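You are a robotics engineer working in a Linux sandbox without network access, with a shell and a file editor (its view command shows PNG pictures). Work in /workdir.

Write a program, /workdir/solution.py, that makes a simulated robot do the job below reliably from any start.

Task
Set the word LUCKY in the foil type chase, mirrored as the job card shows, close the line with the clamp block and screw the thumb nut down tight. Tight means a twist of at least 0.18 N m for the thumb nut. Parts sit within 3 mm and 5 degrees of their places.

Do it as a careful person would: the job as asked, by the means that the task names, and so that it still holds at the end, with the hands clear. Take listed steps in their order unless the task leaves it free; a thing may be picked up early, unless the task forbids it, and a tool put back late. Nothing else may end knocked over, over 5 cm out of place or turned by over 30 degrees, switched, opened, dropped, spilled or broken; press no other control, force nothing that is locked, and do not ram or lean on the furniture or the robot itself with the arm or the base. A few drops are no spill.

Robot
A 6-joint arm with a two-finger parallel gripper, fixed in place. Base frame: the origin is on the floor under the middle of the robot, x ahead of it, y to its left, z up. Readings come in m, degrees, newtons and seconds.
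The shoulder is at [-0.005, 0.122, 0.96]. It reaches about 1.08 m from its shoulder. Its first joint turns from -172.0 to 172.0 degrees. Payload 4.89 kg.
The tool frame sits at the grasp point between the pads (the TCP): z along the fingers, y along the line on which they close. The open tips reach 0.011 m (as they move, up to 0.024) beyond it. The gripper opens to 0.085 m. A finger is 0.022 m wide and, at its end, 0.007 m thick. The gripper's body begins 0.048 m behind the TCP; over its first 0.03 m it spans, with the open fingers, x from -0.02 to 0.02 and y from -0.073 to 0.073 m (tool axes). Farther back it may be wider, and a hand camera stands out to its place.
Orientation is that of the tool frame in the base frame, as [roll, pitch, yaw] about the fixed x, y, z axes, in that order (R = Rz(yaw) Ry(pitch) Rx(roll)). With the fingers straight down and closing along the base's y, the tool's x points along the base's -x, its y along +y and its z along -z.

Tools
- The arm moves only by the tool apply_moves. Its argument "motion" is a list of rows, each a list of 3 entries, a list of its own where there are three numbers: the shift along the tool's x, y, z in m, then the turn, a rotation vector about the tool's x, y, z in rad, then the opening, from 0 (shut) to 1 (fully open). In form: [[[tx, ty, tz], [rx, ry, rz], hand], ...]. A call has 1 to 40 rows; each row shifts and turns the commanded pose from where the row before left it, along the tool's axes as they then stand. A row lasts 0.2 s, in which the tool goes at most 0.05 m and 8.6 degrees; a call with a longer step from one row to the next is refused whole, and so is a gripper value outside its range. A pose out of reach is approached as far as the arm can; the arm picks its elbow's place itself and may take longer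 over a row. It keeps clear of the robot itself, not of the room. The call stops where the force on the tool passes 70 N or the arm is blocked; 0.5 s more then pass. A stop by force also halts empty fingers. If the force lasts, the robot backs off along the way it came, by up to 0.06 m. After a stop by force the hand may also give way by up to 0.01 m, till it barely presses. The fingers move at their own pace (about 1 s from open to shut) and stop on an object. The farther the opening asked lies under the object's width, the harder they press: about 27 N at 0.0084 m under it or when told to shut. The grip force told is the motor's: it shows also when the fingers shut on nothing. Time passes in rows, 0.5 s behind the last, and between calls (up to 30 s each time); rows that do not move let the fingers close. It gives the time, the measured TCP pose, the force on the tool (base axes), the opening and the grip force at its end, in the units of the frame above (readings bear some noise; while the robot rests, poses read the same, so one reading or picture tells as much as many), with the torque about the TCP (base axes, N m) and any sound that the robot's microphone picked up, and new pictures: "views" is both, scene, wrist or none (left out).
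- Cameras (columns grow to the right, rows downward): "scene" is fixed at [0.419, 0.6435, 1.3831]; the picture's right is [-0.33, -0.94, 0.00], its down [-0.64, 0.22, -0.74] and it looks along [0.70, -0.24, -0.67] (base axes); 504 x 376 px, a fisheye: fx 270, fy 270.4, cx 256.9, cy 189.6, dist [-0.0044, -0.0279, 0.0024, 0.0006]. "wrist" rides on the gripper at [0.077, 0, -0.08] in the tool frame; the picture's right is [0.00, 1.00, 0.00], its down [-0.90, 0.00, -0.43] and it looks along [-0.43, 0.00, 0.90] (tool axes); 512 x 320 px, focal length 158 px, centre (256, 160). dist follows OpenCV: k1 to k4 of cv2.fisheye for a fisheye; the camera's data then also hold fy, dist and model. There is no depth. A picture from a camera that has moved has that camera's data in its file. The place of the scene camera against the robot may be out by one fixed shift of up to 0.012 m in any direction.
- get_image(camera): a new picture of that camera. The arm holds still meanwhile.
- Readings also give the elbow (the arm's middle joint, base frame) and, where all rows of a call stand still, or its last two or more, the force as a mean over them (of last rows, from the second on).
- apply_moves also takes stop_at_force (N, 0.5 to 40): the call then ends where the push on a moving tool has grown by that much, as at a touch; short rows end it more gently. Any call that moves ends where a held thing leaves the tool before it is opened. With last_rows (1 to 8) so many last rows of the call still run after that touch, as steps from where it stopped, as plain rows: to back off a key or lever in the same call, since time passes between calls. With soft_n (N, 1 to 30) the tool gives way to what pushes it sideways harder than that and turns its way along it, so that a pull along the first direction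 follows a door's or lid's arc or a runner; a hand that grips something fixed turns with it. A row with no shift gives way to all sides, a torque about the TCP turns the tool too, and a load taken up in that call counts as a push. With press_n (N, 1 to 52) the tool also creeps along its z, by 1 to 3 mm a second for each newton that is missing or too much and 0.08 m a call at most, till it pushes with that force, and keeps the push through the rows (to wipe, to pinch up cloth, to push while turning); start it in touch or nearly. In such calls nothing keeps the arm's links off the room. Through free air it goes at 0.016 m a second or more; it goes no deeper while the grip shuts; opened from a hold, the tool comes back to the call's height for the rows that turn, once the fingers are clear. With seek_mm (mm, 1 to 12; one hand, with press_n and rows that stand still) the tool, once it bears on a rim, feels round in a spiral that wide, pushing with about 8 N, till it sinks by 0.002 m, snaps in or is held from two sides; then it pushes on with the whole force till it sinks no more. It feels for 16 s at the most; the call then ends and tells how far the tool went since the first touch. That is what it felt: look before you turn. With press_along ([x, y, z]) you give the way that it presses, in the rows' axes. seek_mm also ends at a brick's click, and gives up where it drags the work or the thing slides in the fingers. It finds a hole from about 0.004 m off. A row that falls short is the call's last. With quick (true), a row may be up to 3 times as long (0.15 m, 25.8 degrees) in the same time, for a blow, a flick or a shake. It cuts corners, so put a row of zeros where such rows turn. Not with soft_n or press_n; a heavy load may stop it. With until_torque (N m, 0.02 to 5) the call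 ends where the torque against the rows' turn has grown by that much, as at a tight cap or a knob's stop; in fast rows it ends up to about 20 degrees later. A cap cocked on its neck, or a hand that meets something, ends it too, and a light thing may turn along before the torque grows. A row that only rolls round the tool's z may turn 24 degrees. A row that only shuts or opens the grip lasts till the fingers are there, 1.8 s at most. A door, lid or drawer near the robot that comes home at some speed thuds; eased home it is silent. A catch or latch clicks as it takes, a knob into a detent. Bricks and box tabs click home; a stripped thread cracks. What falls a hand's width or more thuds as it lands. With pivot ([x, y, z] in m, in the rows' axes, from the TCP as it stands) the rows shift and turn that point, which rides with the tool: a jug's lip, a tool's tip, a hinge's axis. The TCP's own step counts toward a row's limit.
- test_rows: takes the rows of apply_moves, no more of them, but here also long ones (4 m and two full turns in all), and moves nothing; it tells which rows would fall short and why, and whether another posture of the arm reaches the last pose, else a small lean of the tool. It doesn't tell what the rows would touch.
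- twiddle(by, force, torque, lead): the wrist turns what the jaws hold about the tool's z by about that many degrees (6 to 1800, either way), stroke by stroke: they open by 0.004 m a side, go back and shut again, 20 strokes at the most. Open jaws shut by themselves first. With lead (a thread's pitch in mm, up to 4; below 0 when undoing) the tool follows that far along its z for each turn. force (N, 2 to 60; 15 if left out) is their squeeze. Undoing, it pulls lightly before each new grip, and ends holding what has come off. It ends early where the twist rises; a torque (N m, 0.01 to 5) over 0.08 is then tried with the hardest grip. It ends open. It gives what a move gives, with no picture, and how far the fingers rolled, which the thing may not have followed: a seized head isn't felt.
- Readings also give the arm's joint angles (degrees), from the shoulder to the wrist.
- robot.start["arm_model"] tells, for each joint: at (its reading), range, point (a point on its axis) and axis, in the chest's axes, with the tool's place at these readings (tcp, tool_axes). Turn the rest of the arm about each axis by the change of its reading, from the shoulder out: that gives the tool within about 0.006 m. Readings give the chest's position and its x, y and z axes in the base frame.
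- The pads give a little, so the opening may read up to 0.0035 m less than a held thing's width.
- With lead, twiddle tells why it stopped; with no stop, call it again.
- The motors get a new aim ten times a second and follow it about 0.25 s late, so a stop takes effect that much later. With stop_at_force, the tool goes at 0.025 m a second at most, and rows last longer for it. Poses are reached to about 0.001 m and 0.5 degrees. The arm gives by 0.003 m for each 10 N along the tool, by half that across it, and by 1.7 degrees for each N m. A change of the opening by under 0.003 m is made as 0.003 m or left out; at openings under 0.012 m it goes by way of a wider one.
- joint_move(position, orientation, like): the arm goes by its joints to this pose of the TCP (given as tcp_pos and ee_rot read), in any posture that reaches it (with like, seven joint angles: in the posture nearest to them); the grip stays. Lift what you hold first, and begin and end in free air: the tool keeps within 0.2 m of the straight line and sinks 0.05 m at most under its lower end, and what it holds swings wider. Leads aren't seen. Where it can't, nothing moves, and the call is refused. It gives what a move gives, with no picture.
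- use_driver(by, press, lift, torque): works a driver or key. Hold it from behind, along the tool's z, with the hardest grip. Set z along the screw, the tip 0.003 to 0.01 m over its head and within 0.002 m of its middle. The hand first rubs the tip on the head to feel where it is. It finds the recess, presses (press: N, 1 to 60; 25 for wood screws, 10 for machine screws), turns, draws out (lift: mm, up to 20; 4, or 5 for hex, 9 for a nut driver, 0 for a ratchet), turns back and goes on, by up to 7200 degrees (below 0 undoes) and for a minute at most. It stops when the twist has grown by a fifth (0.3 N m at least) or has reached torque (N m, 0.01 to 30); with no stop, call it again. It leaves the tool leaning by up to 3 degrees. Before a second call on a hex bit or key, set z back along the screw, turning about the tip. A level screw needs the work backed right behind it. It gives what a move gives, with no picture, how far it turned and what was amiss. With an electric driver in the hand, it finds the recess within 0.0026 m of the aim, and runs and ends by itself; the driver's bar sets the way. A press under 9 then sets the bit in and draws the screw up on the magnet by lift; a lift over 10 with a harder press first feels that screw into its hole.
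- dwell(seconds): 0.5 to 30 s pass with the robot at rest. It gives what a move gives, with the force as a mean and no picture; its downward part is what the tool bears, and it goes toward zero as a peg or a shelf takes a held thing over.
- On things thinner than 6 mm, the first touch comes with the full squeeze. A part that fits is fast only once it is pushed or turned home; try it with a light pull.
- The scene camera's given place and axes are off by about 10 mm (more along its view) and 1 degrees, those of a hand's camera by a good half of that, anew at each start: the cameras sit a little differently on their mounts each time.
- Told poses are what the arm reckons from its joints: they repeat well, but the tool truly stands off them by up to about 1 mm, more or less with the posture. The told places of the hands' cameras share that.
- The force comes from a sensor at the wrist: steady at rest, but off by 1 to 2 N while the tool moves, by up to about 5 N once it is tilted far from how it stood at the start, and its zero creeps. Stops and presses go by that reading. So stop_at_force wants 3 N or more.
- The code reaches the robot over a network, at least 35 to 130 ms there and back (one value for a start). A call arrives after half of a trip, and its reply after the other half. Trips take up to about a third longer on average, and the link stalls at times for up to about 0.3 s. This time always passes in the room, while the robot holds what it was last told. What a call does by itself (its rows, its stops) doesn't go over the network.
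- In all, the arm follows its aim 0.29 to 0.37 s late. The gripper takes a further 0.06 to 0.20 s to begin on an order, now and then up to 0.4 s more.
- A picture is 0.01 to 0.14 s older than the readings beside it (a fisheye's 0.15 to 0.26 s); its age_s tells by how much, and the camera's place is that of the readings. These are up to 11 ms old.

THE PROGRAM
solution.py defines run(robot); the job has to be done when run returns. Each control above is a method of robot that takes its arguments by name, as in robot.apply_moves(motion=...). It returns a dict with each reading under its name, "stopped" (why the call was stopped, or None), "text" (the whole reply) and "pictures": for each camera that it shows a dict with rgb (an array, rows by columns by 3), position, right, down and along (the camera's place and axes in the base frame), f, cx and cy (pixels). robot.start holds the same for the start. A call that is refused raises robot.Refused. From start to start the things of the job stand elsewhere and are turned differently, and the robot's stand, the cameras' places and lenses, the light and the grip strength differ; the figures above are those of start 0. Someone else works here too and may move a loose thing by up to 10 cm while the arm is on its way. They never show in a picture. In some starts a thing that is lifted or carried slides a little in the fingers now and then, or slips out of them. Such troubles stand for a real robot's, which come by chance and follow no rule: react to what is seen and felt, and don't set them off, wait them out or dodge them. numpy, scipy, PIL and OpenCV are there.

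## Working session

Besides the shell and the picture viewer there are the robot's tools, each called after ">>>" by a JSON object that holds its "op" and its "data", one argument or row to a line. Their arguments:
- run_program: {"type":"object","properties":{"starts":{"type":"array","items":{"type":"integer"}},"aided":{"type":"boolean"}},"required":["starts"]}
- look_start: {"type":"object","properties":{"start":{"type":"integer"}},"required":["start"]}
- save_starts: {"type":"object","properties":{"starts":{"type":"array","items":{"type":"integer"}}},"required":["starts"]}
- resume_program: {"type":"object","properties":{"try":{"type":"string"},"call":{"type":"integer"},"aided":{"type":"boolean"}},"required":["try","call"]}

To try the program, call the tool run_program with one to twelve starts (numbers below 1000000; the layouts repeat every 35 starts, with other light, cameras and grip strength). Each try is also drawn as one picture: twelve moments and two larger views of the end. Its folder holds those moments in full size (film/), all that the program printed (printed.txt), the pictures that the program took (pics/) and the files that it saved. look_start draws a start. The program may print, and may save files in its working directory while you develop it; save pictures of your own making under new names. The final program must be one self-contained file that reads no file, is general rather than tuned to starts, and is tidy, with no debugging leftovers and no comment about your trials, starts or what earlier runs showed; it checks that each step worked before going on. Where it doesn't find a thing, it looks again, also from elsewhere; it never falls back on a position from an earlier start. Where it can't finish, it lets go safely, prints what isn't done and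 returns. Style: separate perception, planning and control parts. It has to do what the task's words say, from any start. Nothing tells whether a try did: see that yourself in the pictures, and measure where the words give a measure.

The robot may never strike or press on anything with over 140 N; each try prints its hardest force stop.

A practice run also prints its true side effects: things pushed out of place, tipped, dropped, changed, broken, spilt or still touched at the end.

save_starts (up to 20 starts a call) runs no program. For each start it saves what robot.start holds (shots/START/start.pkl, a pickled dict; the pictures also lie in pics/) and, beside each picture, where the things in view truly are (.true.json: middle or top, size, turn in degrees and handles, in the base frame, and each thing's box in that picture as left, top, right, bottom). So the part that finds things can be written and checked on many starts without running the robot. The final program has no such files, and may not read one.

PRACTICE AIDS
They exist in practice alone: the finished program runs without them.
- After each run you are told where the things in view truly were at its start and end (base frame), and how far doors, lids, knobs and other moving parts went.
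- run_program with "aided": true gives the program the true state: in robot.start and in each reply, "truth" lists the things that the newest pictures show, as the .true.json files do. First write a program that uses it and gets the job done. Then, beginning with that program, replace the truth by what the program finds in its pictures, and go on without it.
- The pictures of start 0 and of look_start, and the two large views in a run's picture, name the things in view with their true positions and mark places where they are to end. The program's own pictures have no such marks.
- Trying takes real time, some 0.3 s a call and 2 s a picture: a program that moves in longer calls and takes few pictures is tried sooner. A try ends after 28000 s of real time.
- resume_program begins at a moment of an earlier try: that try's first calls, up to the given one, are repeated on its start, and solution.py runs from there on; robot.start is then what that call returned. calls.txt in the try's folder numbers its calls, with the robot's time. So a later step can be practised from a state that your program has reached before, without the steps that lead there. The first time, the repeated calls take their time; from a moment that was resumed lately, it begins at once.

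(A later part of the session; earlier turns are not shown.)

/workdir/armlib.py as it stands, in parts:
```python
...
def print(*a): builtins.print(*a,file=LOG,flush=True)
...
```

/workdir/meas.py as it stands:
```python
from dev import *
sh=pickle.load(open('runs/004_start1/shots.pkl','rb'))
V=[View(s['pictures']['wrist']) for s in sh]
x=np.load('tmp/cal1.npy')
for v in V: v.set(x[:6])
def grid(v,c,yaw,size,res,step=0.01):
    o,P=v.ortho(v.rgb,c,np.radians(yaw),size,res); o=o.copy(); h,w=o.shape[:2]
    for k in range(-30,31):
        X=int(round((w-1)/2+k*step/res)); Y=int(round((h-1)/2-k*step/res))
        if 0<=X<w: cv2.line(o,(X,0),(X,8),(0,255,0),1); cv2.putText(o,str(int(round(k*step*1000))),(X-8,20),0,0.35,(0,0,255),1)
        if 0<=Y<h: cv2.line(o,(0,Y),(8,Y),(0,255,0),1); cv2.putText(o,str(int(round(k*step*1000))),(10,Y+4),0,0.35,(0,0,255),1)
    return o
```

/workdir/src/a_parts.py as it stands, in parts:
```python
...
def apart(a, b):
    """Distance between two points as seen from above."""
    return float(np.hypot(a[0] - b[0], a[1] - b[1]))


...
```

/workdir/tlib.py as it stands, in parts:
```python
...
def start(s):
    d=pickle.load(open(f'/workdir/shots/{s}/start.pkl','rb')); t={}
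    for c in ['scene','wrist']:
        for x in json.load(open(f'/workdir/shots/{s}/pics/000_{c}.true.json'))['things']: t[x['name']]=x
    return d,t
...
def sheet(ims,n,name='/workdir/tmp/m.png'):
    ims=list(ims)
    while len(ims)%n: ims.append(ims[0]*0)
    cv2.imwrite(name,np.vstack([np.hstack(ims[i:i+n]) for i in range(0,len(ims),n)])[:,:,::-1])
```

```bash
cd /workdir && cat src/b_camera.py src/c_shapes.py tlib.py
```

```text
# ======================================================================== perception: camera

class Mount:
    """The error of the wrist camera's told pose, and the height of the bench."""

    def __init__(self):
        self.error = np.zeros(6)
        self.bench_z = NOMINAL_BENCH_Z
        self.known = False


def measured_pose(reading):
    return Pose(reading['tcp_pos'],
                Rotation.from_euler('xyz', reading['ee_rot'], degrees=True).as_matrix())


class View:
    """One wrist picture, with the poses of camera and hand."""

    def __init__(self, reading, mount):
        picture = reading['pictures']['wrist']
        self.mount = mount
        self.rgb = np.asarray(picture['rgb'], np.float32)
        axes = np.column_stack([picture['right'], picture['down'], picture['along']])
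        self.told = Pose(picture['position'], Rotation.from_matrix(axes).as_matrix())
        self.f = picture['f']
        self.centre = np.array([picture['cx'], picture['cy']]) - 0.5
        self.hand, self.opening = measured_pose(reading), reading['opening']
        smooth = np.log(cv2.GaussianBlur(self.rgb, (0, 0), 0.6) + 12)
        self.tones = np.dstack([smooth[..., 1], smooth[..., 0] - smooth[..., 2],
                                smooth[..., 0] - smooth[..., 1]])
        self.correct()
        self.mask_gripper()

    def correct(self):
        self.camera = self.told.nudged(self.mount.error)

    def project(self, points):
        local = self.camera.to_local(points)
        return self.f * local[..., :2] / np.maximum(local[..., 2:], MM) + self.centre

    def on_plane(self, pixels, z):
        flat = (np.asarray(pixels, float) - self.centre) / self.f
        rays = np.concatenate([flat, np.ones_like(flat[..., :1])], -1) @ self.camera.R.T
        return self.camera.p + rays * (z - self.camera.p[2]) / np.minimum(rays[..., 2:], -0.05)

    def mask_gripper(self):
        """Marks the pixels that the gripper leaves clear."""
        self.clear = np.zeros(self.rgb.shape[:2], np.uint8)
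        self.clear[2:int(self.centre[1] + 0.78 * self.f), 2:-2] = 1
        tip, inner = tip_reach(self.opening), self.opening / 2
        pad = box_corners((-0.0115, inner, tip - 0.04), (0.0115, inner + 0.011, tip))
        links = np.vstack([
            box_corners((-0.02, inner - 0.003, tip - 0.046), (0.02, inner + 0.028, tip - 0.04)),
            box_corners((-0.02, 0.004, -0.07), (0.02, 0.085, -0.055))])
        for side in (1, -1):
            for points in (pad, links):
                self.hide(self.hand.to_world(points * (1, side, 1)), 1 if self.mount.known else 14)

    def hide(self, points, margin):
        hull = cv2.convexHull(np.clip(self.project(points), -5000, 5000).round().astype(np.int32))
        cv2.fillConvexPoly(self.clear, hull, 0)
        cv2.polylines(self.clear, [hull], True, 0, 2 * margin)

    def is_clear(self, pixels):
        return sample(self.clear, pixels, order=0) > 0

    def rectify(self, image, plane, interpolation=cv2.INTER_LINEAR):
        """The image as it falls on a grid of world points."""
        pixels = np.clip(self.project(plane), -9, 9999).astype(np.float32)
        return cv2.remap(image, pixels, None, interpolation)

    def bench_tones(self):
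        """The commonest light, warm tone of the picture: that of the wooden bench."""
        tones = self.tones[self.clear > 0][::5]
        warm = tones[(tones[:, 1] > 0.15) & (tones[:, 1] < 1.0) & (tones[:, 2] < 0.4)]
        warm = warm if len(warm) > 50 else tones
        return np.median(warm[warm[:, 0] >= np.percentile(warm[:, 0], 30)], axis=0)


def sample(image, pixels, order=1):
    where = np.moveaxis(pixels[..., ::-1], -1, 0)
    if image.ndim == 2:
        return map_coordinates(image, where, order=order)
    return np.stack([map_coordinates(image[..., k], where, order=order)
                     for k in range(image.shape[2])], -1)


def plane_grid(centre, z, radius, step):
    """A level grid of world points; columns run along x and rows along y."""
    ticks = np.arange(-round(radius / step), round(radius / step) + 1) * step
    x, y = np.meshgrid(centre[0] + ticks, centre[1] + ticks)
    return np.dstack([x, y, np.full_like(x, z)])


def grain(view, plane):
    """The wood's fine pattern on the grid, and where it is seen well."""
    off = np.abs(view.tones - view.bench_tones())
    wood = (view.clear > 0) & (off[..., 0] < 0.6) & (off[..., 1] < 0.3) & (off[..., 2] < 0.15)
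    seen = view.rectify(cv2.erode(wood.astype(np.uint8), None), plane, cv2.INTER_NEAREST)
    height = view.camera.p[2] - plane[0, 0, 2]
    seen = (seen * (np.linalg.norm(plane - view.camera.p, axis=-1) < 1.7 * height)).astype('f4')
    shade = view.rectify(np.log(view.rgb[..., 1:].mean(2) + 10), plane, cv2.INTER_CUBIC) * seen
    fine, broad = (cv2.GaussianBlur(shade, (0, 0), s) / (cv2.GaussianBlur(seen, (0, 0), s) + 1e-4)
                   for s in (1, 5))
    return (fine - broad) * seen, seen


def match_grain(first, second, plane, reach, half=12):
    """Pairs of grid points that show the same patch of wood, each with a 2 x 2 weight."""
    (pattern, seen), (other, other_seen) = first, second
    step = plane[0, 1, 0] - plane[0, 0, 0]
    reach = int(reach / step)
    usable = cv2.erode(seen * other_seen, np.ones((2 * half + 1,) * 2))
    wide, pairs = half + reach, []
    ticks = range(wide, len(plane) - wide, half)
    for row, col in ((r, c) for r in ticks for c in ticks if usable[r, c]):
        patch = pattern[row - half:row + half + 1, col - half:col + half + 1]
        window = other[row - wide:row + wide + 1, col - wide:col + wide + 1]
        scores = cv2.matchTemplate(window, patch, cv2.TM_CCOEFF_NORMED)
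        _, best, _, (i, j) = cv2.minMaxLoc(scores)
        if best < 0.7 or not (0 < i < 2 * reach and 0 < j < 2 * reach):
            continue
        s = scores[j - 1:j + 2, i - 1:i + 2].astype(float)
        slope = np.array([s[1, 2] - s[1, 0], s[2, 1] - s[0, 1]]) / 2
        mixed = (s[0, 2] + s[2, 0] - s[0, 0] - s[2, 2]) / 4
        bend = np.array([[3 * s[1, 1] - s[1].sum(), mixed], [mixed, 3 * s[1, 1] - s[:, 1].sum()]])
        sharpness, axes = np.linalg.eigh(bend)
        if sharpness[0] > 0.002:
            shift = np.array([i, j]) - reach + np.clip(np.linalg.solve(bend, slope), -1, 1)
            pairs.append((plane[row, col], plane[row, col] + np.append(shift * step, 0),
                          (axes * np.sqrt(sharpness / 0.2)).T))
    return [np.array(column) for column in zip(*pairs)]


def calibrate(mount, views, centre):
    """Fits the mount so that the wood's grain agrees between the views; True if it does."""
    def adopt(state):
        mount.error, mount.bench_z = state[:6], NOMINAL_BENCH_Z + state[6]
        for view in views:
            view.correct()

    def misfit(state):
        adopt(state)
        gaps = [np.einsum('nij,nj->ni', weights,
                          (a.on_plane(in_a, mount.bench_z) - b.on_plane(in_b, mount.bench_z))[:, :2])
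                for a, b, in_a, in_b, weights in matches]
        return np.concatenate([gap.ravel() / tolerance for gap in gaps] + [state / spread])

    spread = np.array([0.01] * 3 + [0.02] * 3 + [0.01])
    state = np.append(mount.error, mount.bench_z - NOMINAL_BENCH_Z)
    for reach, tolerance in ((0.022, 2 * MM), (0.007, 0.6 * MM), (0.004, 0.3 * MM)):
        plane = plane_grid(centre, mount.bench_z, 0.36, 1.3 * MM)
        grains = [grain(view, plane) for view in views]
        matches = []
        for i, a in enumerate(views):
            for j, b in enumerate(views[:i]):
                found = match_grain(grains[i], grains[j], plane, reach)
                if found:
                    matches.append((a, b, a.project(found[0]), b.project(found[1]), found[2]))
        fit = least_squares(misfit, state, loss='cauchy', x_scale=spread)
        state = fit.x
        adopt(state)
    doubt = np.sqrt(np.diag(np.linalg.pinv(fit.jac.T @ fit.jac)))
    mount.known = bool(np.sum(np.abs(fit.fun) < 1) > 150 and np.median(np.abs(fit.fun)) < 1
                       and doubt[:3].max() < 0.7 * MM)
    trace('calib', len(fit.fun) // 2, np.median(np.abs(fit.fun)), state[:3] * 1000, np.degrees(state[3:6]), state[6] * 1000, doubt * 1000)  #DBG
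    for view in views:
        view.mask_gripper()
    return mount.known


# ======================================================================== perception: outlines
# An outline maps the eye's position in a thing's frame to the points on the thing's
# visible edges and the edges' directions there.

def line(a, b, spacing=3 * MM):
    a, b = np.array(a, float), np.array(b, float)
    count = max(2, round(np.linalg.norm(b - a) / spacing))
    points = a + (b - a) * ((np.arange(count) + 1) / (count + 1))[:, None]
    return np.hstack([points, np.tile(unit(b - a), (count, 1))])


def circle(centre, radius, count):
    angles = np.arange(count) * 2 * np.pi / count
    cos, sin, zero = np.cos(angles), np.sin(angles), np.zeros(count)
    return np.column_stack([np.column_stack([cos, sin, zero]) * radius + centre, -sin, cos, zero])


def rectangle(x0, x1, y, z, spacing=3 * MM):
    corners = [(x0, -y, z), (x1, -y, z), (x1, y, z), (x0, y, z)]
    return np.vstack([line(corners[k - 1], corners[k], spacing * (1 if k % 2 else 0.6))
                      for k in range(4)])


def cylinder_sides(eye, x, radius, z0, z1):
    across = unit(np.cross(Z, eye - x * X)) * radius
    return np.vstack([line(x * X + z0 * Z + side, x * X + z1 * Z + side, 2 * MM)
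                      for side in (across, -across)])


def box_outline(size):
    half = np.array(size) / 2

    def outline(eye):
        edges = []
        for along, i, j in ((0, 1, 2), (1, 0, 2), (2, 0, 1)):
            for si, sj in ((1, 1), (1, -1), (-1, 1), (-1, -1)):
                if si * eye[i] > half[i] or sj * eye[j] > half[j]:
                    middle, reach = np.zeros(3), np.eye(3)[along] * half[along]
                    middle[[i, j]] = si * half[i], sj * half[j]
                    edges.append(line(middle - reach, middle + reach, 2 * MM))
        return np.vstack(edges)
    return outline


def nut_outline(eye):
    radius, z = NUT.half[0] - 0.4 * MM, NUT.half[2] - 0.5 * MM
    z = np.copysign(z, eye[2])
    rim = circle(-z * Z, radius, 40)
    near = rim[rim[:, :2] @ eye[:2] > radius ** 2]
    return np.vstack([circle(z * Z, radius, 40), near, cylinder_sides(eye, 0, NUT.half[0], -z, z)])


def stud_outline(eye):
    return np.vstack([circle((STUD_X, 0, STUD_Z), STUD_RADIUS, 8),
                      cylinder_sides(eye, STUD_X, STUD_RADIUS, WALL_Z - 4 * MM, STUD_Z)])


PLATE_EDGES = rectangle(-94.3 * MM, 94.3 * MM, 36.8 * MM, 15.3 * MM, 5 * MM)
FRAME_EDGES = np.vstack([rectangle(-91 * MM, 85 * MM, 22.1 * MM, WALL_Z, 5 * MM),
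                         rectangle(HEAD_X - 0.2 * MM, FOOT_X, CHANNEL_Y, WALL_Z, 5 * MM)])
BOLT_EDGES = np.vstack([circle((x * MM, y * MM, FLOOR_Z), 2.7 * MM, 8)
                        for x in (-70, 0, 70) for y in (-30, 30)])


def chase_outline(eye):
    low = np.vstack([PLATE_EDGES, BOLT_EDGES])
    sight = low[:, :3] + (eye - low[:, :3]) * (WALL_Z - low[:, 2:3]) / (eye[2] - low[:, 2:3])
    behind_frame = (np.abs(sight[:, 0] + 3 * MM) < 89 * MM) & (np.abs(sight[:, 1]) < 23 * MM)
    return np.vstack([low[~behind_frame], FRAME_EDGES])


def outline_of(part):
    return nut_outline if part is NUT else box_outline(part.size)


def trace_edges(view, outline, pose, reach):
    """For each edge point in sight: the edge found near it, its normal, offset and contrast."""
    edges = outline(pose.to_local(view.camera.p))
    pixels = view.project(pose.to_world(edges[:, :3]))
    ahead = view.project(pose.to_world(edges[:, :3] + 0.1 * MM * edges[:, 3:])) - pixels
    normals = ahead[:, ::-1] * (-1, 1) / (np.linalg.norm(ahead, axis=1, keepdims=True) + 1e-12)
    seen = view.is_clear(pixels + normals) & view.is_clear(pixels - normals)
    points, pixels, normals = edges[seen, :3], pixels[seen], normals[seen]
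    steps = np.arange(-reach - 0.5, reach + 0.51, 0.25)
    profiles = sample(view.rgb, pixels[:, None] + normals[:, None] * steps[:, None])
    slopes, steps = np.linalg.norm(profiles[:, 4:] - profiles[:, :-4], axis=-1), steps[2:-2]
    peak = np.argmax(slopes * (1 - 0.4 * (steps / reach) ** 2), axis=1)
    contrast = slopes[np.arange(len(peak)), peak]
    weights = np.clip(slopes - 0.6 * contrast[:, None], 1e-9, None)
    weights *= np.abs(steps - steps[peak, None]) < 1.1
    offsets = weights @ steps / weights.sum(1)
    return points, pixels + normals * offsets[:, None], normals, offsets, contrast


def support(view, outline, pose):
    """The share of the outline that the picture bears out; 0 if little of it is in sight."""
    points, _, _, offsets, contrast = trace_edges(view, outline, pose, 2.0)
    if len(points) < 0.25 * len(outline(pose.to_local(view.camera.p))):
        return 0.0
    return float(np.mean(np.exp(-(offsets / 0.9) ** 2) * np.clip(contrast / 14 - 0.4, 0, 1)))


ON_BENCH = (0, 1, 5)        # free to shift along x and y and to turn about z
IN_PADS = (0, 1, 2, 4)      # free to shift and to turn about the line between the pads
STEP_SCALE = np.array([MM] * 3 + [0.02] * 3)


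def free_step(free, values):
    step = np.zeros(6)
    step[list(free)] = values
    return step * STEP_SCALE


def fit_outline(views, outline, pose, free=ON_BENCH, reaches=(4, 3, 2, 1.5, 1.5)):
    """Moves the pose until the outline lies on the edges in the pictures."""
    def misfit(values):
        moved = pose.nudged(free_step(free, values))
        return np.concatenate([0.2 * values] + [
            np.sum((view.project(moved.to_world(points)) - found) * normals, axis=1)
            * np.clip(contrast / 20 - 0.3, 0, 1)
            for view, (points, found, normals, _, contrast) in zip(views, traces)])

    for reach in reaches:
        traces = [trace_edges(view, outline, pose, reach) for view in views]
        fit = least_squares(misfit, np.zeros(len(free)), loss='cauchy', f_scale=reach / 4,
                            max_nfev=12)
        pose = pose.nudged(free_step(free, fit.x))
    return pose


def edge_field(view, plane):
    """Edge strength (0 to 1) on the grid, with twice the edge's direction as its phase."""
    def slopes(image):
        return (cv2.Sobel(image, -1, 1, 0) + 1j * cv2.Sobel(image, -1, 0, 1)) / 8

    power = np.sum(np.abs(slopes(view.tones)) ** 2, axis=2)
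    strength = power / (power + 0.04 ** 2) * cv2.erode(view.clear, None)
    squares = np.sum(slopes(view.rectify(view.tones, plane, cv2.INTER_CUBIC)) ** 2, axis=2)
    return -squares / (np.abs(squares) + 1e-12) * view.rectify(strength.astype('f4'), plane)


def peaks(scores, count, spacing):
    """The highest few cells of a score map that lie well apart."""
    scores, found = scores.copy(), []
    for _ in range(count):
        _, _, _, (col, row) = cv2.minMaxLoc(scores)
        found.append((row, col))
        cv2.circle(scores, (col, row), int(spacing), -9.0, -1)
    return found


def scan_outline(view, level_edges, base_z, yaws, centre, radius, count, step=2 * MM):
    """Rough poses at which sets of level edges match the picture best."""
    size = int(max(np.linalg.norm(edges[:, :2], axis=1).max() for edges in level_edges) / step) + 2
    scores = 0
    for edges in level_edges:
        plane = plane_grid(centre, base_z + edges[0, 2], radius, step)
        field = edge_field(view, plane)
        real, imag = (cv2.GaussianBlur(f.astype('f4'), (0, 0), 0.6) for f in (field.real, field.imag))
        layers = []
        for yaw in yaws:
            spin = np.exp(1j * np.radians(yaw))
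            spots = (edges[:, 0] + 1j * edges[:, 1]) * spin / step + size * (1 + 1j)
            kernel = np.zeros((2 * size + 1,) * 2, np.complex64)
            np.add.at(kernel, (spots.imag.round().astype(int), spots.real.round().astype(int)),
                      ((edges[:, 3] + 1j * edges[:, 4]) * spin) ** 2)
            layers.append(cv2.filter2D(real, -1, kernel.real.copy())
                          + cv2.filter2D(imag, -1, kernel.imag.copy()))
        scores = scores + np.array(layers)
    return [upright((*plane[row, col, :2], base_z), yaws[np.argmax(scores[:, row, col])])
            for row, col in peaks(scores.max(0), count, 0.015 / step)]

import pickle, json, glob, time, sys
import numpy as np, cv2
np.set_printoptions(suppress=True,precision=2,linewidth=200)
def trace(*a): print(*[round(float(x),3) if isinstance(x,(float,np.floating)) else x for x in a])
for _f in sorted(glob.glob('/workdir/src/[a-y]_*.py')): exec(compile(open(_f).read(),_f,'exec'))
def start(s):
    d=pickle.load(open(f'/workdir/shots/{s}/start.pkl','rb')); t={}
    for c in ['scene','wrist']:
        for x in json.load(open(f'/workdir/shots/{s}/pics/000_{c}.true.json'))['things']: t[x['name']]=x
    return d,t
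def draw(v,im,outline,pose,col=(0,255,0),k=1):
    e=outline(pose.to_local(v.camera.p))
    for u in (v.project(pose.to_world(e[:,:3]))+0.5)*k-0.5: cv2.circle(im,(int(round(u[0])),int(round(u[1]))),0,col,-1)
def sheet(ims,n,name='/workdir/tmp/m.png'):
    ims=list(ims)
    while len(ims)%n: ims.append(ims[0]*0)
    cv2.imwrite(name,np.vstack([np.hstack(ims[i:i+n]) for i in range(0,len(ims),n)])[:,:,::-1])
```

```bash
cd /workdir && cat glyphfit.py armlib.py solution.py; cat shots/1/pics/*wrist.true.json | head -150
```

```text
from meas import *
from scipy.ndimage import map_coordinates
sh8=pickle.load(open('runs/008_start1/shots.pkl','rb'))
def arc(cx,cy,rx,ry,a0,a1,n=14):
    t=np.radians(np.linspace(a0,a1,n)); return np.stack([cx+rx*np.cos(t),cy+ry*np.sin(t)],1).tolist()
def strokes(n,p):
    a,b=p['a'],p['b']
    return dict(Y=[[(-a,b),(0,p['m']),(a,b)],[(0,p['m']),(0,-b)]],V=[[(-a,b),(0,-b),(a,b)]],T=[[(-a,b),(a,b)],[(0,b),(0,-b)]],
      L=[[(a,b),(a,-b),(-a,-b)]],K=[[(a,b),(a,-b)],[(-a,b),(a,p['m'])],[(p['q'],p['m']+(b-p['m'])*(a-p['q'])/(2*a)),(-a,-b)]],
      U=[[(-a,b)]+arc(0,p['m'],a,b+p['m'],180,360)+[(a,b)]],C=[arc(p['m'],0,a,b,-p['q'],p['q'],24)])[n]
def ink(st,xy,hw,soft):
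    d=np.full(len(xy),1e9)
    for s in st:
        s=np.array(s,float)
        for a,b in zip(s,s[1:]):
            L=np.linalg.norm(b-a)
            if L<1e-6: continue
            e=(b-a)/L; u=(xy-(a+b)/2)@e; w=(xy-a)@[-e[1],e[0]]
            d=np.minimum(d,np.maximum(abs(w)-hw,abs(u)-L/2-0.9))
    return 1/(1+np.exp(d/soft))
W=dict(Y=22,K=21,C=19,U=20,L=17,T=18,V=23)
POS=dict(Y=(847,144),K=(967,192),C=(917,232),U=(797,184),L=(897,104),T=(932,148),V=(867,272))
from meas2 import fit,frame,rect
tiles=[]
for n in W:
    vs=[V[i] for i in dict(Y=(9,10,11),K=(9,11),C=(9,10,11),U=(9,0),L=(9,11),T=(9,10),V=(9,0))[n]]
    FREE[:]=255
    def body(p,v):
        o,R=frame(p); L=rect(-p['l'],p['l'],p['w'],p['h'],10,12); P=np.vstack([l[0] for l in L]);T=np.vstack([l[1] for l in L]); return o+P@R.T/1000,T@R.T,np.ones(len(P),bool)
    p0=dict(x=POS[n][0]-1.2,y=POS[n][1]-0.2,z=33,a=W[n]/2-3.2,b=9.3,m=dict(Y=-0.5,K=-2.5,U=-2.5,C=-1).get(n,0),q=dict(K=1,C=135).get(n,0),hw=1.6,yaw=-129)
    if n=='C': p0['a']=7.3
    g=np.stack(np.meshgrid(np.arange(-W[n]/2+.6,W[n]/2-.5,0.4),np.arange(-12,12.01,0.4)),-1).reshape(-1,2)
    names=list(p0)
    def res(x):
        p=dict(zip(names,x)); o,R=frame(p); P=o+np.c_[g,np.full(len(g),p['z'])]@R.T/1000; out=[]
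        for v in vs:
            uv=v.project(P); s=map_coordinates(v.rgb[...,1].astype(float),[uv[:,1],uv[:,0]],order=1); t=ink(strokes(n,p),g,p['hw'],0.3*np.linalg.norm(v.c-o)/0.158)
            out.append((s-s.mean())/s.std()-(t-t.mean())/t.std())
        return np.concatenate(out+[(x-list(p0.values()))*0.02,[(p['yaw']+129)*5]])
    o=least_squares(res,list(p0.values())); p=dict(zip(names,o.x)); print(n,{k:round(float(v),2) for k,v in p.items()},'ncc %.3f'%(1-np.mean(o.fun**2)/2), 'off',round(p['x']-POS[n][0],1),round(p['y']-POS[n][1],1))
    im=grid(vs[-1] if n not in 'UV' else vs[0],[p['x']/1000,p['y']/1000,0.8497+p['z']/1000],-129,(0.034,0.034),0.000125)
    for s in strokes(n,p): cv2.polylines(im,[(np.array(s)*[8,-8]+136).astype(np.int32)],False,(255,0,0),1)
    cv2.rectangle(im,(136-W[n]*4,36),(136+W[n]*4,236),(0,255,0),1)
    tiles.append(im)
cv2.imwrite('tmp/m.png',np.hstack(tiles)[:,:,::-1])
import numpy as np, pickle
from scipy.spatial.transform import Rotation as Rot
np.set_printoptions(suppress=True,precision=2,linewidth=200)
def down(yaw_deg, pitch=0.0):
    a=np.radians(yaw_deg); x=np.array([np.cos(a),np.sin(a),0]); z=np.array([0,0,-1.]); y=np.cross(z,x)
    return np.column_stack([x,y,z])@Rot.from_euler('y',pitch,degrees=True).as_matrix()
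LOG=open('log.txt','w')
import builtins
def print(*a): builtins.print(*a,file=LOG,flush=True)
class Arm:
    def __init__(s,robot):
        s.r=robot; s.last=robot.start; s.sync(); s.g=min(1,s.last['opening']/0.085); s.shots=[]
    def sync(s):
        s.p=np.array(s.last['tcp_pos']); s.R=Rot.from_euler('xyz',s.last['ee_rot'],degrees=True).as_matrix()
    def show(s,tag):
        l=s.last; Rm=Rot.from_euler('xyz',l['ee_rot'],degrees=True).as_matrix()
        print(tag,'t',l['time'],'pos',np.array(l['tcp_pos'])*1000,'err',(l['tcp_pos']-s.p)*1000,np.degrees(Rot.from_matrix(s.R.T@Rm).as_rotvec()),'F',l['force'],'T',l['wrist_torque'],'op',l['opening'],l['grasp_force'],(l['stopped'] or '')[:60])
        extra=[x for x in l['text'].split('\n') if x.split(':')[0] not in ('mean force','time','tcp_pos','ee_rot','force','wrist_torque','opening','grasp_force','joint angles','elbow','chest position','chest axes',"joints allow a turn about the tool's z of")]
        extra=[x for x in extra if 'as much as was asked' not in x]
        if extra: print('     ',extra)
        if l.get('pictures'): s.shots.append(dict(l,tag=tag))
    def move(s,p=None,R=None,g=None,views='none',step=0.04,still=1,tag='',**kw):
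        p=s.p if p is None else np.array(p,float); R=s.R if R is None else R
        p0=s.p
        if g is not None: s.g=g
        rv=Rot.from_matrix(s.R.T@R).as_rotvec()
        n=int(max(1,np.ceil(np.linalg.norm(p-s.p)/step),np.ceil(np.degrees(np.linalg.norm(rv))/7.5)))
        rows=[];Rc=s.R.copy();pc=s.p.copy()
        for i in range(1,n+1):
            t=np.round(Rc.T@(p0+(p-p0)*i/n-pc),4); r=np.round(Rot.from_matrix(Rc.T@s.R@Rot.from_rotvec(rv*i/n).as_matrix()).as_rotvec(),3)
            rows.append([list(t),list(r),s.g]); pc=pc+Rc@t; Rc=Rc@Rot.from_rotvec(r).as_matrix()
        rows+=[[[0,0,0],[0,0,0],s.g]]*still
        s.last=s.r.apply_moves(motion=rows,views=views,**kw)
        s.p=pc;s.R=Rc; s.show(tag)
        if 'measured one' in s.last['text'] or 'out of reach' in s.last['text']: s.sync()
        elif s.last['stopped']:
            d=(p-p0)/max(1e-9,np.linalg.norm(p-p0)); s.p=p0+d*((s.last['tcp_pos']-p0)@d)
        return s.last
    def save(s): pickle.dump(s.shots,open('shots.pkl','wb'))
    def settle(s,p,R,tag=''):
        s.move(p,R,tag=tag)
        for i in range(3):
            e=np.array(s.last['tcp_pos'])-p
            if np.linalg.norm(e[:2])<0.00035: break
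            s.move(s.p-e*[1,1,0],tag='  fix')
    def call(s,name,tag='',**kw):
        s.last=getattr(s.r,name)(**kw); s.show(tag); s.sync(); return s.last
import numpy as np, pickle
from scipy.spatial.transform import Rotation as Rot
np.set_printoptions(suppress=True,precision=2,linewidth=200)
def down(yaw_deg, pitch=0.0):
    a=np.radians(yaw_deg); x=np.array([np.cos(a),np.sin(a),0]); z=np.array([0,0,-1.]); y=np.cross(z,x)
    return np.column_stack([x,y,z])@Rot.from_euler('y',pitch,degrees=True).as_matrix()
LOG=open('log.txt','w')
import builtins
def print(*a): builtins.print(*a,file=LOG,flush=True)
class Arm:
    def __init__(s,robot):
        s.r=robot; s.last=robot.start; s.sync(); s.g=min(1,s.last['opening']/0.085); s.shots=[]
    def sync(s):
        s.p=np.array(s.last['tcp_pos']); s.R=Rot.from_euler('xyz',s.last['ee_rot'],degrees=True).as_matrix()
    def show(s,tag):
        l=s.last; Rm=Rot.from_euler('xyz',l['ee_rot'],degrees=True).as_matrix()
        print(tag,'t',l['time'],'pos',np.array(l['tcp_pos'])*1000,'err',(l['tcp_pos']-s.p)*1000,np.degrees(Rot.from_matrix(s.R.T@Rm).as_rotvec()),'F',l['force'],'T',l['wrist_torque'],'op',l['opening'],l['grasp_force'],(l['stopped'] or '')[:60])
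        extra=[x for x in l['text'].split('\n') if x.split(':')[0] not in ('mean force','time','tcp_pos','ee_rot','force','wrist_torque','opening','grasp_force','joint angles','elbow','chest position','chest axes',"joints allow a turn about the tool's z of")]
        extra=[x for x in extra if 'as much as was asked' not in x]
        if extra: print('     ',extra)
        if l.get('pictures'): s.shots.append(dict(l,tag=tag))
    def move(s,p=None,R=None,g=None,views='none',step=0.04,still=1,tag='',**kw):
        p=s.p if p is None else np.array(p,float); R=s.R if R is None else R
        p0=s.p
        if g is not None: s.g=g
        rv=Rot.from_matrix(s.R.T@R).as_rotvec()
        n=int(max(1,np.ceil(np.linalg.norm(p-s.p)/step),np.ceil(np.degrees(np.linalg.norm(rv))/7.5)))
        rows=[];Rc=s.R.copy();pc=s.p.copy()
        for i in range(1,n+1):
            t=np.round(Rc.T@(p0+(p-p0)*i/n-pc),4); r=np.round(Rot.from_matrix(Rc.T@s.R@Rot.from_rotvec(rv*i/n).as_matrix()).as_rotvec(),3)
            rows.append([list(t),list(r),s.g]); pc=pc+Rc@t; Rc=Rc@Rot.from_rotvec(r).as_matrix()
        rows+=[[[0,0,0],[0,0,0],s.g]]*still
        s.last=s.r.apply_moves(motion=rows,views=views,**kw)
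        s.p=pc;s.R=Rc; s.show(tag)
        if 'measured one' in s.last['text'] or 'out of reach' in s.last['text']: s.sync()
        elif s.last['stopped']:
            d=(p-p0)/max(1e-9,np.linalg.norm(p-p0)); s.p=p0+d*((s.last['tcp_pos']-p0)@d)
        return s.last
    def save(s): pickle.dump(s.shots,open('shots.pkl','wb'))
    def settle(s,p,R,tag=''):
        s.move(p,R,tag=tag)
        for i in range(3):
            e=np.array(s.last['tcp_pos'])-p
            if np.linalg.norm(e[:2])<0.00035: break
            s.move(s.p-e*[1,1,0],tag='  fix')
    def call(s,name,tag='',**kw):
        s.last=getattr(s.r,name)(**kw); s.show(tag); s.sync(); return s.last
def run(robot):
    a=Arm(robot); a.g=0
    C=np.array([0.6915,0.0206,0.8497]); cy=225; Rc=down(cy); ex=Rc[:,0]; ey=Rc[:,1]; C=C-ey*0.0006
    a.move(g=0.04/0.085,tag='open'); a.move(a.p+[0,0,0.05],Rc,views='wrist',tag='leave')
    P=np.array([0.5831,-0.0918,0.8657-0.011+0.0235])
    a.move(P+[0,0,0.07],Rc,g=0.05/0.085,views='wrist',tag='above nut')
    a.move(P,step=0.01); a.move(P+[0,0,0.04]); P[:2]=[0.5585,-0.0282]; a.move(P+[0,0,0.04],views='wrist',tag='above2')
    a.move(P,step=0.01,tag='down',views='wrist'); a.move(g=0,views='wrist',tag='close'); a.move(P+[0,0,0.055],views='wrist',tag='lift')
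    Q=C+ex*0.0585; Q[2]=P[2]+0.041
    a.move(Q+[0,0,0.015],tag='carry'); a.move(Q+[0,0,0.005],tag='hover',views='wrist')
    a.move(a.p-[0,0,0.012],step=0.001,stop_at_force=5,still=0,tag='insert',views='wrist'); print('nut bottom',(a.last['tcp_pos'][2]-P[2])*1000)
    a.call('apply_moves',motion=[[[0,0,0],[0,0,0],0]]*5,press_n=8,seek_mm=3,tag='seek'); print('nut bottom',(a.last['tcp_pos'][2]-P[2])*1000)
    for i in range(5):
        a.call('twiddle',by=720,force=15,torque=0.3,lead=1.0,tag='twiddle'); print('nut bottom',(a.last['tcp_pos'][2]-P[2])*1000, a.last['joint angles'])
        a.call('get_image',camera='wrist',tag='img') if 0 else None
    a.g=0.05/0.085
    a.move(tag='open'); a.move(a.p+[0,0,0.05],views='wrist',tag='leave')
    print(robot.get_image(camera='wrist').keys())
    a.save()
{"time_s": 0.0, "things": [{"name": "letter y type", "centre": [0.847, 0.144, 0.872], "size": [0.022, 0.025, 0.023], "yaw": -129.0, "tilt": 0, "foot_top_z": [0.86, 0.883], "box": [368, 213, 385, 228]}, {"name": "letter k type", "centre": [0.967, 0.192, 0.872], "size": [0.021, 0.025, 0.023], "yaw": -129.0, "tilt": 0, "foot_top_z": [0.86, 0.883], "box": [375, 244, 387, 255]}, {"name": "letter c type", "centre": [0.917, 0.232, 0.872], "size": [0.019, 0.025, 0.023], "yaw": -129.0, "tilt": 0, "foot_top_z": [0.86, 0.883], "box": [391, 232, 408, 246]}, {"name": "letter u type", "centre": [0.797, 0.184, 0.872], "size": [0.02, 0.025, 0.023], "yaw": -129.0, "tilt": 0, "foot_top_z": [0.86, 0.883], "box": [389, 199, 409, 214]}, {"name": "letter l type", "centre": [0.897, 0.104, 0.872], "size": [0.017, 0.025, 0.023], "yaw": -129.0, "tilt": 0, "foot_top_z": [0.86, 0.883]}, {"name": "clamp block", "centre": [0.552, -0.245, 0.859], "size": [0.056, 0.025, 0.019], "yaw": -152.0, "tilt": 0, "foot_top_z":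 [0.85, 0.869], "box": [203, 84, 232, 119]}, {"name": "thumb nut", "centre": [0.585, -0.092, 0.858], "size": [0.028, 0.028, 0.016], "yaw": -138.0, "tilt": 0, "foot_top_z": [0.85, 0.866], "box": [290, 112, 305, 127]}, {"name": "job card", "centre": [0.719, -0.13, 0.875], "size": [0.26, 0.11, 0.051], "yaw": -136.0, "tilt": 0, "foot_top_z": [0.85, 0.901], "box": [212, 120, 322, 231]}, {"name": "gift box", "centre": [0.792, -0.297, 0.878], "size": [0.11, 0.11, 0.057], "yaw": -135.0, "tilt": 0, "foot_top_z": [0.85, 0.907], "box": [185, 173, 238, 238]}, {"name": "type chase", "centre": [0.693, 0.021, 0.87], "size": [0.19, 0.075, 0.041], "yaw": -135.0, "tilt": 0, "foot_top_z": [0.85, 0.891], "box": [302, 126, 377, 201]}, {"name": "gift box lid", "centre": [0.693, -0.396, 0.86], "size": [0.118, 0.118, 0.02], "yaw": -135.0, "tilt": 0, "foot_top_z": [0.85, 0.87], "box": [119, 130, 196, 198]}, {"name": "star bow", "centre": [0.912, -0.092, 0.862], "size": [0.052, 0.052, 0.024], "yaw": 45.0, "tilt": 0, "foot_top_z": [0.85, 0.874], "box": [272, 224, 296, 243]}]}
```

```bash
cd /workdir && cat > t0.py <<'E'
from tlib import *
ims=[]
for s in [0,1,5,8,25,33]:
    d,t=start(s); ims.append(np.asarray(d['pictures']['wrist']['rgb']))
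sheet(ims,3)
for s in range(35):
    d,t=start(s)
    c=t.get('type chase')
    def f(n):
        x=t.get(n); return '%5.2f %5.2f %4d'%(x['centre'][0],x['centre'][1],x['yaw']) if x else '       -        '
    L=[t[k]['centre'] for k in t if k.startswith('letter')]
    print(s,'tcp',np.round(d['tcp_pos'],2),'| chase',f('type chase'),'| card',f('job card'),'| blk',f('clamp block'),'| nut',f('thumb nut'),'| L',len(L),np.round(np.mean(L,0)[:2],2) if L else '')
E
python t0.py
```

```text
0 tcp [0.33 0.3  1.1 ] | chase        -         | card        -         | blk  0.55 -0.08  -79 | nut  0.51 -0.15 -180 | L 5 [0.88 0.17]
1 tcp [ 0.59 -0.18  1.1 ] | chase  0.69  0.02 -135 | card  0.72 -0.13 -136 | blk  0.55 -0.24 -152 | nut  0.58 -0.09 -138 | L 5 [0.88 0.17]
2 tcp [0.28 0.48 1.18] | chase        -         | card        -         | blk  0.41 -0.15  -88 | nut  0.56  0.14  173 | L 5 [0.78 0.24]
3 tcp [ 0.47 -0.33  1.16] | chase  0.52 -0.23 -135 | card  0.57 -0.34 -131 | blk  0.50 -0.12 -149 | nut  0.33 -0.42  148 | L 5 [ 0.71 -0.1 ]
4 tcp [0.55 0.29 1.1 ] | chase  0.62  0.02 -135 | card        -         | blk  0.49 -0.12   24 | nut        -         | L 7 [0.83 0.16]
5 tcp [ 0.11 -0.46  1.2 ] | chase  0.35 -0.47  180 | card  0.25 -0.60 -177 | blk  0.07 -0.41  128 | nut  0.20 -0.48 -140 | L 5 [ 0.61 -0.5 ]
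6 tcp [0.32 0.32 1.18] | chase        -         | card        -         | blk  0.58 -0.10  107 | nut  0.48  0.01  167 | L 5 [0.85 0.28]
7 tcp [ 0.55 -0.13  1.15] | chase  0.62  0.09 -135 | card  0.68 -0.01 -134 | blk  0.39 -0.09   48 | nut  0.47  0.05  175 | L 5 [0.83 0.22]
8 tcp [ 0.45 -0.43  1.14] | chase  0.46 -0.47  180 | card  0.47 -0.59 -177 | blk  0.25 -0.63  -95 | nut  0.28 -0.45   15 | L 7 [ 0.71 -0.47]
9 tcp [0.57 0.14 1.13] | chase  0.73 -0.01 -135 | card  0.81 -0.09 -135 | blk  0.59 -0.11 -147 | nut  0.67  0.03  -40 | L 6 [0.91 0.16]
10 tcp [0.45 0.09 1.2 ] | chase  0.66  0.13 -135 | card  0.72  0.01 -132 | blk  0.64  0.23  180 | nut  0.55  0.04 -102 | L 5 [0.84 0.25]
11 tcp [ 0.51 -0.23  1.18] | chase        -         | card        -         | blk  0.57 -0.00 -113 | nut  0.62 -0.18  -89 | L 5 [0.9  0.17]
12 tcp [0.54 0.02 1.11] | chase  0.62  0.02 -135 | card  0.70 -0.07 -132 | blk  0.56  0.07   29 | nut  0.53 -0.16  180 | L 6 [0.84 0.16]
13 tcp [ 0.51 -0.03  1.16] | chase  0.66 -0.01 -135 | card  0.74 -0.11 -137 | blk  0.49 -0.10  158 | nut  0.58 -0.12  -31 | L 5 [0.85 0.13]
14 tcp [ 0.57 -0.17  1.18] | chase  0.66  0.06 -135 | card  0.75 -0.03 -140 | blk  0.54 -0.10   68 | nut  0.51  0.01   73 | L 5 [0.84 0.22]
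15 tcp [ 0.39 -0.23  1.15] | chase  0.46 -0.38  180 | card  0.41 -0.50  177 | blk  0.26 -0.31   87 | nut  0.48 -0.30 -105 | L 5 [ 0.68 -0.4 ]
16 tcp [0.37 0.22 1.14] | chase  0.62  0.09 -135 | card        -         | blk  0.50 -0.01 -166 | nut  0.56 -0.13  -64 | L 5 [0.83 0.24]
17 tcp [ 0.51 -0.24  1.15] | chase        -         | card  0.69 -0.02 -140 | blk  0.37 -0.10  156 | nut  0.47  0.06  101 | L 5 [0.8  0.23]
18 tcp [ 0.55 -0.01  1.11] | chase  0.55  0.02 -135 | card  0.63 -0.08 -135 | blk  0.38 -0.09  -80 | nut  0.47 -0.16  -12 | L 7 [0.77 0.18]
19 tcp [0.33 0.35 1.12] | chase        -         | card        -         | blk  0.53 -0.04 -176 | nut  0.48 -0.00  143 | L 5 [0.85 0.26]
20 tcp [0.37 0.36 1.18] | chase        -         | card        -         | blk  0.46 -0.02  -71 | nut  0.48  0.08 -153 | L 5 [0.79 0.19]
21 tcp [ 0.52 -0.21  1.2 ] | chase        -         | card        -         | blk  0.65 -0.18   57 | nut  0.55 -0.11  110 | L 5 [0.9 0.2]
22 tcp [ 0.4  -0.22  1.15] | chase        -         | card        -         | blk  0.58 -0.20  -50 | nut  0.59 -0.07   -1 | L 5 [0.89 0.16]
23 tcp [0.43 0.19 1.19] | chase  0.62  0.09 -135 | card        -         | blk  0.49  0.00   84 | nut  0.56 -0.19  -51 | L 5 [0.83 0.23]
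24 tcp [ 0.42 -0.13  1.1 ] | chase  0.62  0.02 -135 | card  0.70 -0.08 -135 | blk  0.48 -0.10  -94 | nut  0.44 -0.20 -172 | L 5 [0.81 0.13]
25 tcp [0.27 0.35 1.15] | chase        -         | card        -         | blk  0.98  0.54 -122 | nut  0.70  0.34   74 | L 7 [0.44 0.47]
26 tcp [ 0.55 -0.32  1.1 ] | chase        -         | card  0.69 -0.02 -140 | blk  0.52 -0.13  -70 | nut  0.57  0.15   56 | L 5 [0.8  0.21]
27 tcp [ 0.48 -0.31  1.15] | chase        -         | card  0.66 -0.05 -134 | blk  0.48 -0.07  -77 | nut  0.37 -0.06 -140 | L 5 [0.77 0.23]
28 tcp [ 0.57 -0.15  1.15] | chase  0.69  0.09 -135 | card  0.77 -0.01 -135 | blk  0.54 -0.12  161 | nut  0.65 -0.13  -94 | L 5 [0.88 0.23]
29 tcp [0.54 0.09 1.1 ] | chase  0.66 -0.01 -135 | card  0.74 -0.11 -132 | blk  0.43 -0.20  133 | nut  0.54 -0.19  -62 | L 7 [0.85 0.15]
30 tcp [ 0.46 -0.32  1.15] | chase        -         | card  0.68 -0.11 -135 | blk  0.59 -0.27  109 | nut  0.40 -0.15   27 | L 5 [0.81 0.19]
31 tcp [0.49 0.35 1.11] | chase        -         | card        -         | blk  0.55 -0.26  155 | nut  0.44 -0.16  106 | L 5 [0.84 0.1 ]
32 tcp [ 0.55 -0.11  1.11] | chase  0.59  0.06 -135 | card  0.63 -0.09 -134 | blk  0.43 -0.05 -123 | nut  0.54  0.12  -69 | L 5 [0.76 0.2 ]
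33 tcp [ 0.56 -0.15  1.16] | chase  0.72 -0.05  -45 | card  0.84  0.00  -47 | blk  0.79 -0.18  113 | nut  0.85 -0.23  132 | L 7 [0.56 0.16]
34 tcp [ 0.55 -0.13  1.17] | chase  0.66 -0.01 -135 | card  0.74 -0.11 -136 | blk  0.57 -0.21  -90 | nut  0.55 -0.14   23 | L 4 [0.85 0.11]
```

View /workdir/tmp/m.png

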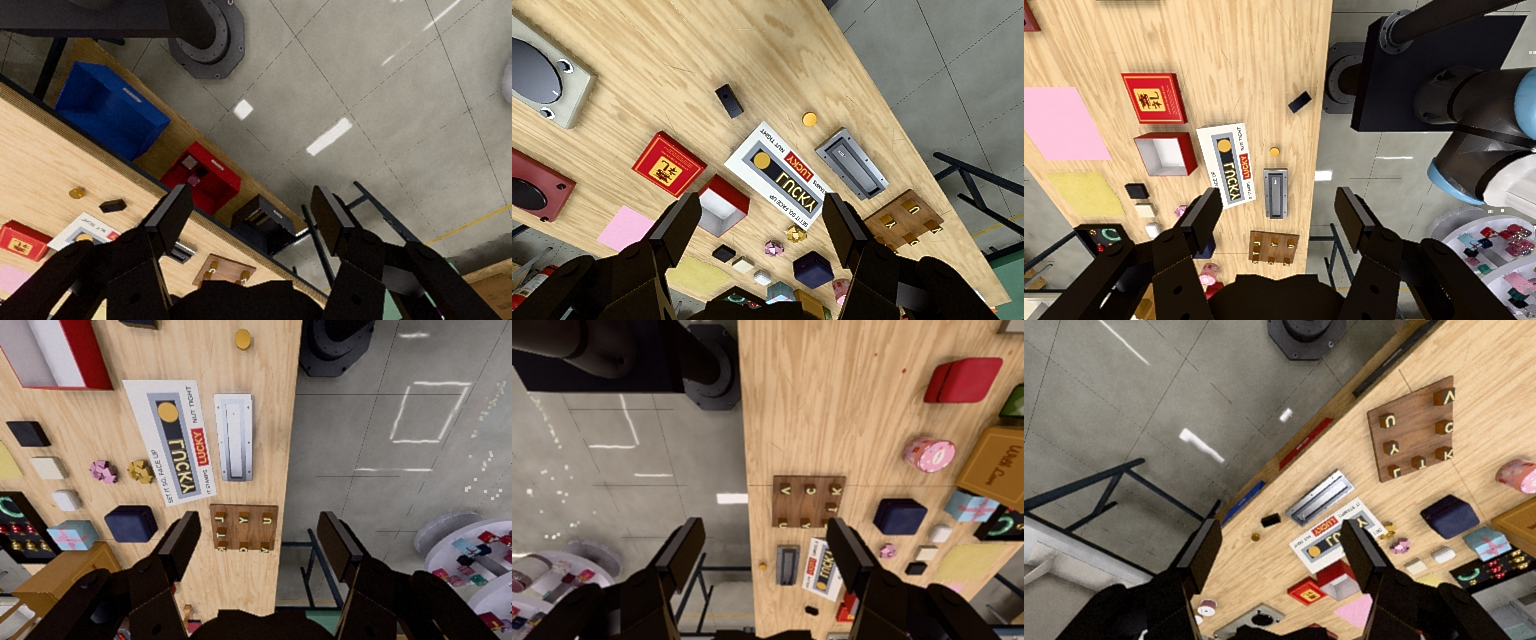

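```bash
cd /workdir && cat > t0.py <<'E'
from tlib import *
import collections
D=collections.defaultdict(list)
for s in range(35):
    d,t=start(s)
    work=[x['centre'] for k,x in t.items() if k.startswith('letter') or k in('clamp block','thumb nut','type chase')]
    for k,x in t.items():
        if k.startswith('letter') or k in('clamp block','thumb nut','type chase'): continue
        D[k].append((min(apart(x['centre'],w) for w in work),x['foot_top_z'][1],x['size']))
for k,v in D.items(): print(k,len(v),'near %.2f'%min(a[0] for a in v),'top %.3f'%max(a[1] for a in v),v[0][2])
d,t=start(1); print(d['arm_model']); print({k:v for k,v in d.items() if k not in('pictures','arm_model','text')})
E
python t0.py; ls runs; cat runs/010_start1/log.txt | tail -22 | cut -c1-250
```

```text
002_start1
004_start1
005_start1
006_start1
007_start1
008_start1
009_start1
010_start1
nut bottom 40.20000000000002
seek t 143.1 pos [651.4 -20.1 917.6] err [ 0.82  1.1  -0.8 ] [ 0.78 -0.29 -1.1 ] F [-0.2, -0.8, -0.5] T [0.02, -0.11, 0.0] op 0.0272 32.1 stopped in row 5: it sank and bears again, or is held from t
      ['the tool went since the first touch: [0.0005, 0.001, -0.001]', 'stopped in row 5: it sank and bears again, or is held from two sides; the commanded pose is now the measured one']
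nut bottom 39.39999999999999
twiddle t 186.0 pos [651.  -20.4 916.4] err [-0.4 -0.3 -1.2] [  -0.63   -0.16 -179.8 ] F [0.2, -0.6, -0.2] T [0.08, 0.04, -0.01] op 0.0416 0.1 
      ['fingers rolled: 720.0', 'strokes: 5']
nut bottom 38.20000000000001 [-14.9, 19.2, 0.0, 102.2, 122.0, 90.4, 119.2]
twiddle t 237.6 pos [651.5 -20.2 914.9] err [ 0.5  0.2 -1.5] [ 0.5 -0.2  0.1] F [-0.5, -0.7, 0.1] T [0.11, -0.06, 0.0] op 0.0416 0.1 
      ['fingers rolled: 720.0', 'strokes: 5']
nut bottom 36.70000000000007 [-14.9, 19.5, 0.0, 101.8, 121.4, 90.4, 119.3]
twiddle t 284.8 pos [651.3 -20.2 913.8] err [-0.2  0.  -1.1] [  -0.44   -0.66 -157.49] F [0.1, -0.7, -0.6] T [0.09, 0.03, -0.01] op 0.0416 0.0 the twist at the wrist rose to the torque asked for
      ['fingers rolled: 437.0', 'strokes: 5', 'stopped: the twist at the wrist rose to the torque asked for']
nut bottom 35.599999999999966 [-14.8, 19.4, 0.0, 102.4, 122.3, 90.5, -38.1]
twiddle t 297.4 pos [651.3 -20.2 913.8] err [0. 0. 0.] [-0.1  0.1 -0. ] F [0.4, -0.6, -0.1] T [0.08, 0.07, -0.03] op 0.0416 0.0 the twist at the wrist rose to the torque asked for
      ['fingers rolled: 0.0', 'strokes: 2', 'stopped: the twist at the wrist rose to the torque asked for']
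nut bottom 35.599999999999966 [-14.9, 19.4, 0.0, 102.3, 122.2, 90.4, -38.2]
twiddle t 309.9 pos [651.4 -20.2 913.8] err [0.1 0.  0. ] [-0.2   0.01  0.9 ] F [0.4, -0.1, -0.1] T [0.01, 0.07, -0.01] op 0.0416 0.0 the twist at the wrist rose to the torque asked for
      ['fingers rolled: 0.0', 'strokes: 2', 'stopped: the twist at the wrist rose to the torque asked for']
nut bottom 35.599999999999966 [-14.9, 19.4, 0.0, 102.2, 122.0, 90.3, -37.3]
open t 311.3 pos [651.4 -20.2 913.8] err [0. 0. 0.] [0. 0. 0.] F [0.5, -0.2, -0.2] T [0.01, 0.08, -0.01] op 0.0496 0.0 
leave t 312.6 pos [651.3 -20.1 963.5] err [-0.09  0.05 -0.3 ] [0.1 0.  0. ] F [0.0, -0.6, -0.8] T [0.07, 0.03, -0.02] op 0.0496 0.0 
dict_keys(['stopped', 'text', 'taken', 'pictures'])Traceback (most recent call last):
  File "/workdir/t0.py", line 9, in <module>
    D[k].append((min(apart(x['centre'],w) for w in work),x['foot_top_z'][1],x['size']))
                                                         ~^^^^^^^^^^^^^^
KeyError: 'foot_top_z'
```

```bash
cd /workdir && sed -i "s/x\['foot_top_z'\]\[1\],x\['size'\]/x.get('foot_top_z',[0,0])[1],x.get('size')/" t0.py && python t0.py
```

```text
job card 22 near 0.11 top 0.901 [0.26, 0.11, 0.051]
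gift box 15 near 0.13 top 0.907 [0.11, 0.11, 0.057]
gift box lid 15 near 0.13 top 0.870 [0.118, 0.118, 0.02]
star bow 7 near 0.17 top 0.874 [0.052, 0.052, 0.024]
type board 8 near 0.06 top 0.860 [0.17, 0.19, 0.01]
ribbon reel 4 near 0.37 top 0.878 [0.068, 0.068, 0.028]
ribbon winder reel table 5 near 0.35 top 0.000 None
jewel case lid 1 near 0.18 top 0.000 None
favour tin lid 1 near 0.21 top 0.900 [0.074, 0.074, 0.012]
{'at': [-32.05, 7.75, 0.0, 87.71, 95.43, 90.0, -32.01], 'range': [[-170.0, 170.0], [-95.0, 112.0], [0.0, 0.0], [2.0, 164.0], [-66.0, 273.0], [-170.0, 170.0], [-175.0, 175.0]], 'point': [[0.06, 0.0, 0.0], [0.1332, 0.117, 0.0], [0.1332, 0.117, 0.0], [0.1123, -0.0245, 0.4211], [0.443, -0.2316, 0.3838], [0.5104, -0.1239, 0.3838], [0.5951, -0.177, 0.2838]], 'axis': [[0.0, 0.0, 1.0], [0.5307, 0.8476, 0.0], [0.0, 0.0, 0.0], [0.5307, 0.8476, 0.0], [-0.5307, -0.8476, 0.0], [-0.8476, 0.5307, 0.0005], [-0.0005, 0.0002, -1.0]], 'slides': [False, False, False, False, False, False, False], 'tcp': [0.5951, -0.1769, 0.1417], 'tool_axes': [[-1.0, 0.0008, 0.0005], [0.0008, 1.0, 0.0002], [-0.0005, 0.0002, -1.0]]}
{'stopped': None, 'time': 0.0, 'tcp_pos': [0.5949, -0.1771, 1.1015], 'ee_rot': [-180.0, 0.0, 179.9], 'force': [0.0, 0.0, 0.0], 'wrist_torque': [0.0, 0.0, 0.0], 'opening': 0.0853, 'grasp_force': 0.0, 'joint angles': [-32.1, 7.7, 0.0, 87.7, 95.4, 90.0, -32.0], 'elbow': [0.1121, -0.024, 1.3811], 'chest position': [0.0, -0.0001, 0.9601], 'chest axes': [[1.0, -0.0002, 0.0], [0.0002, 1.0, 0.0], [0.0, 0.0, 1.0]]}
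```

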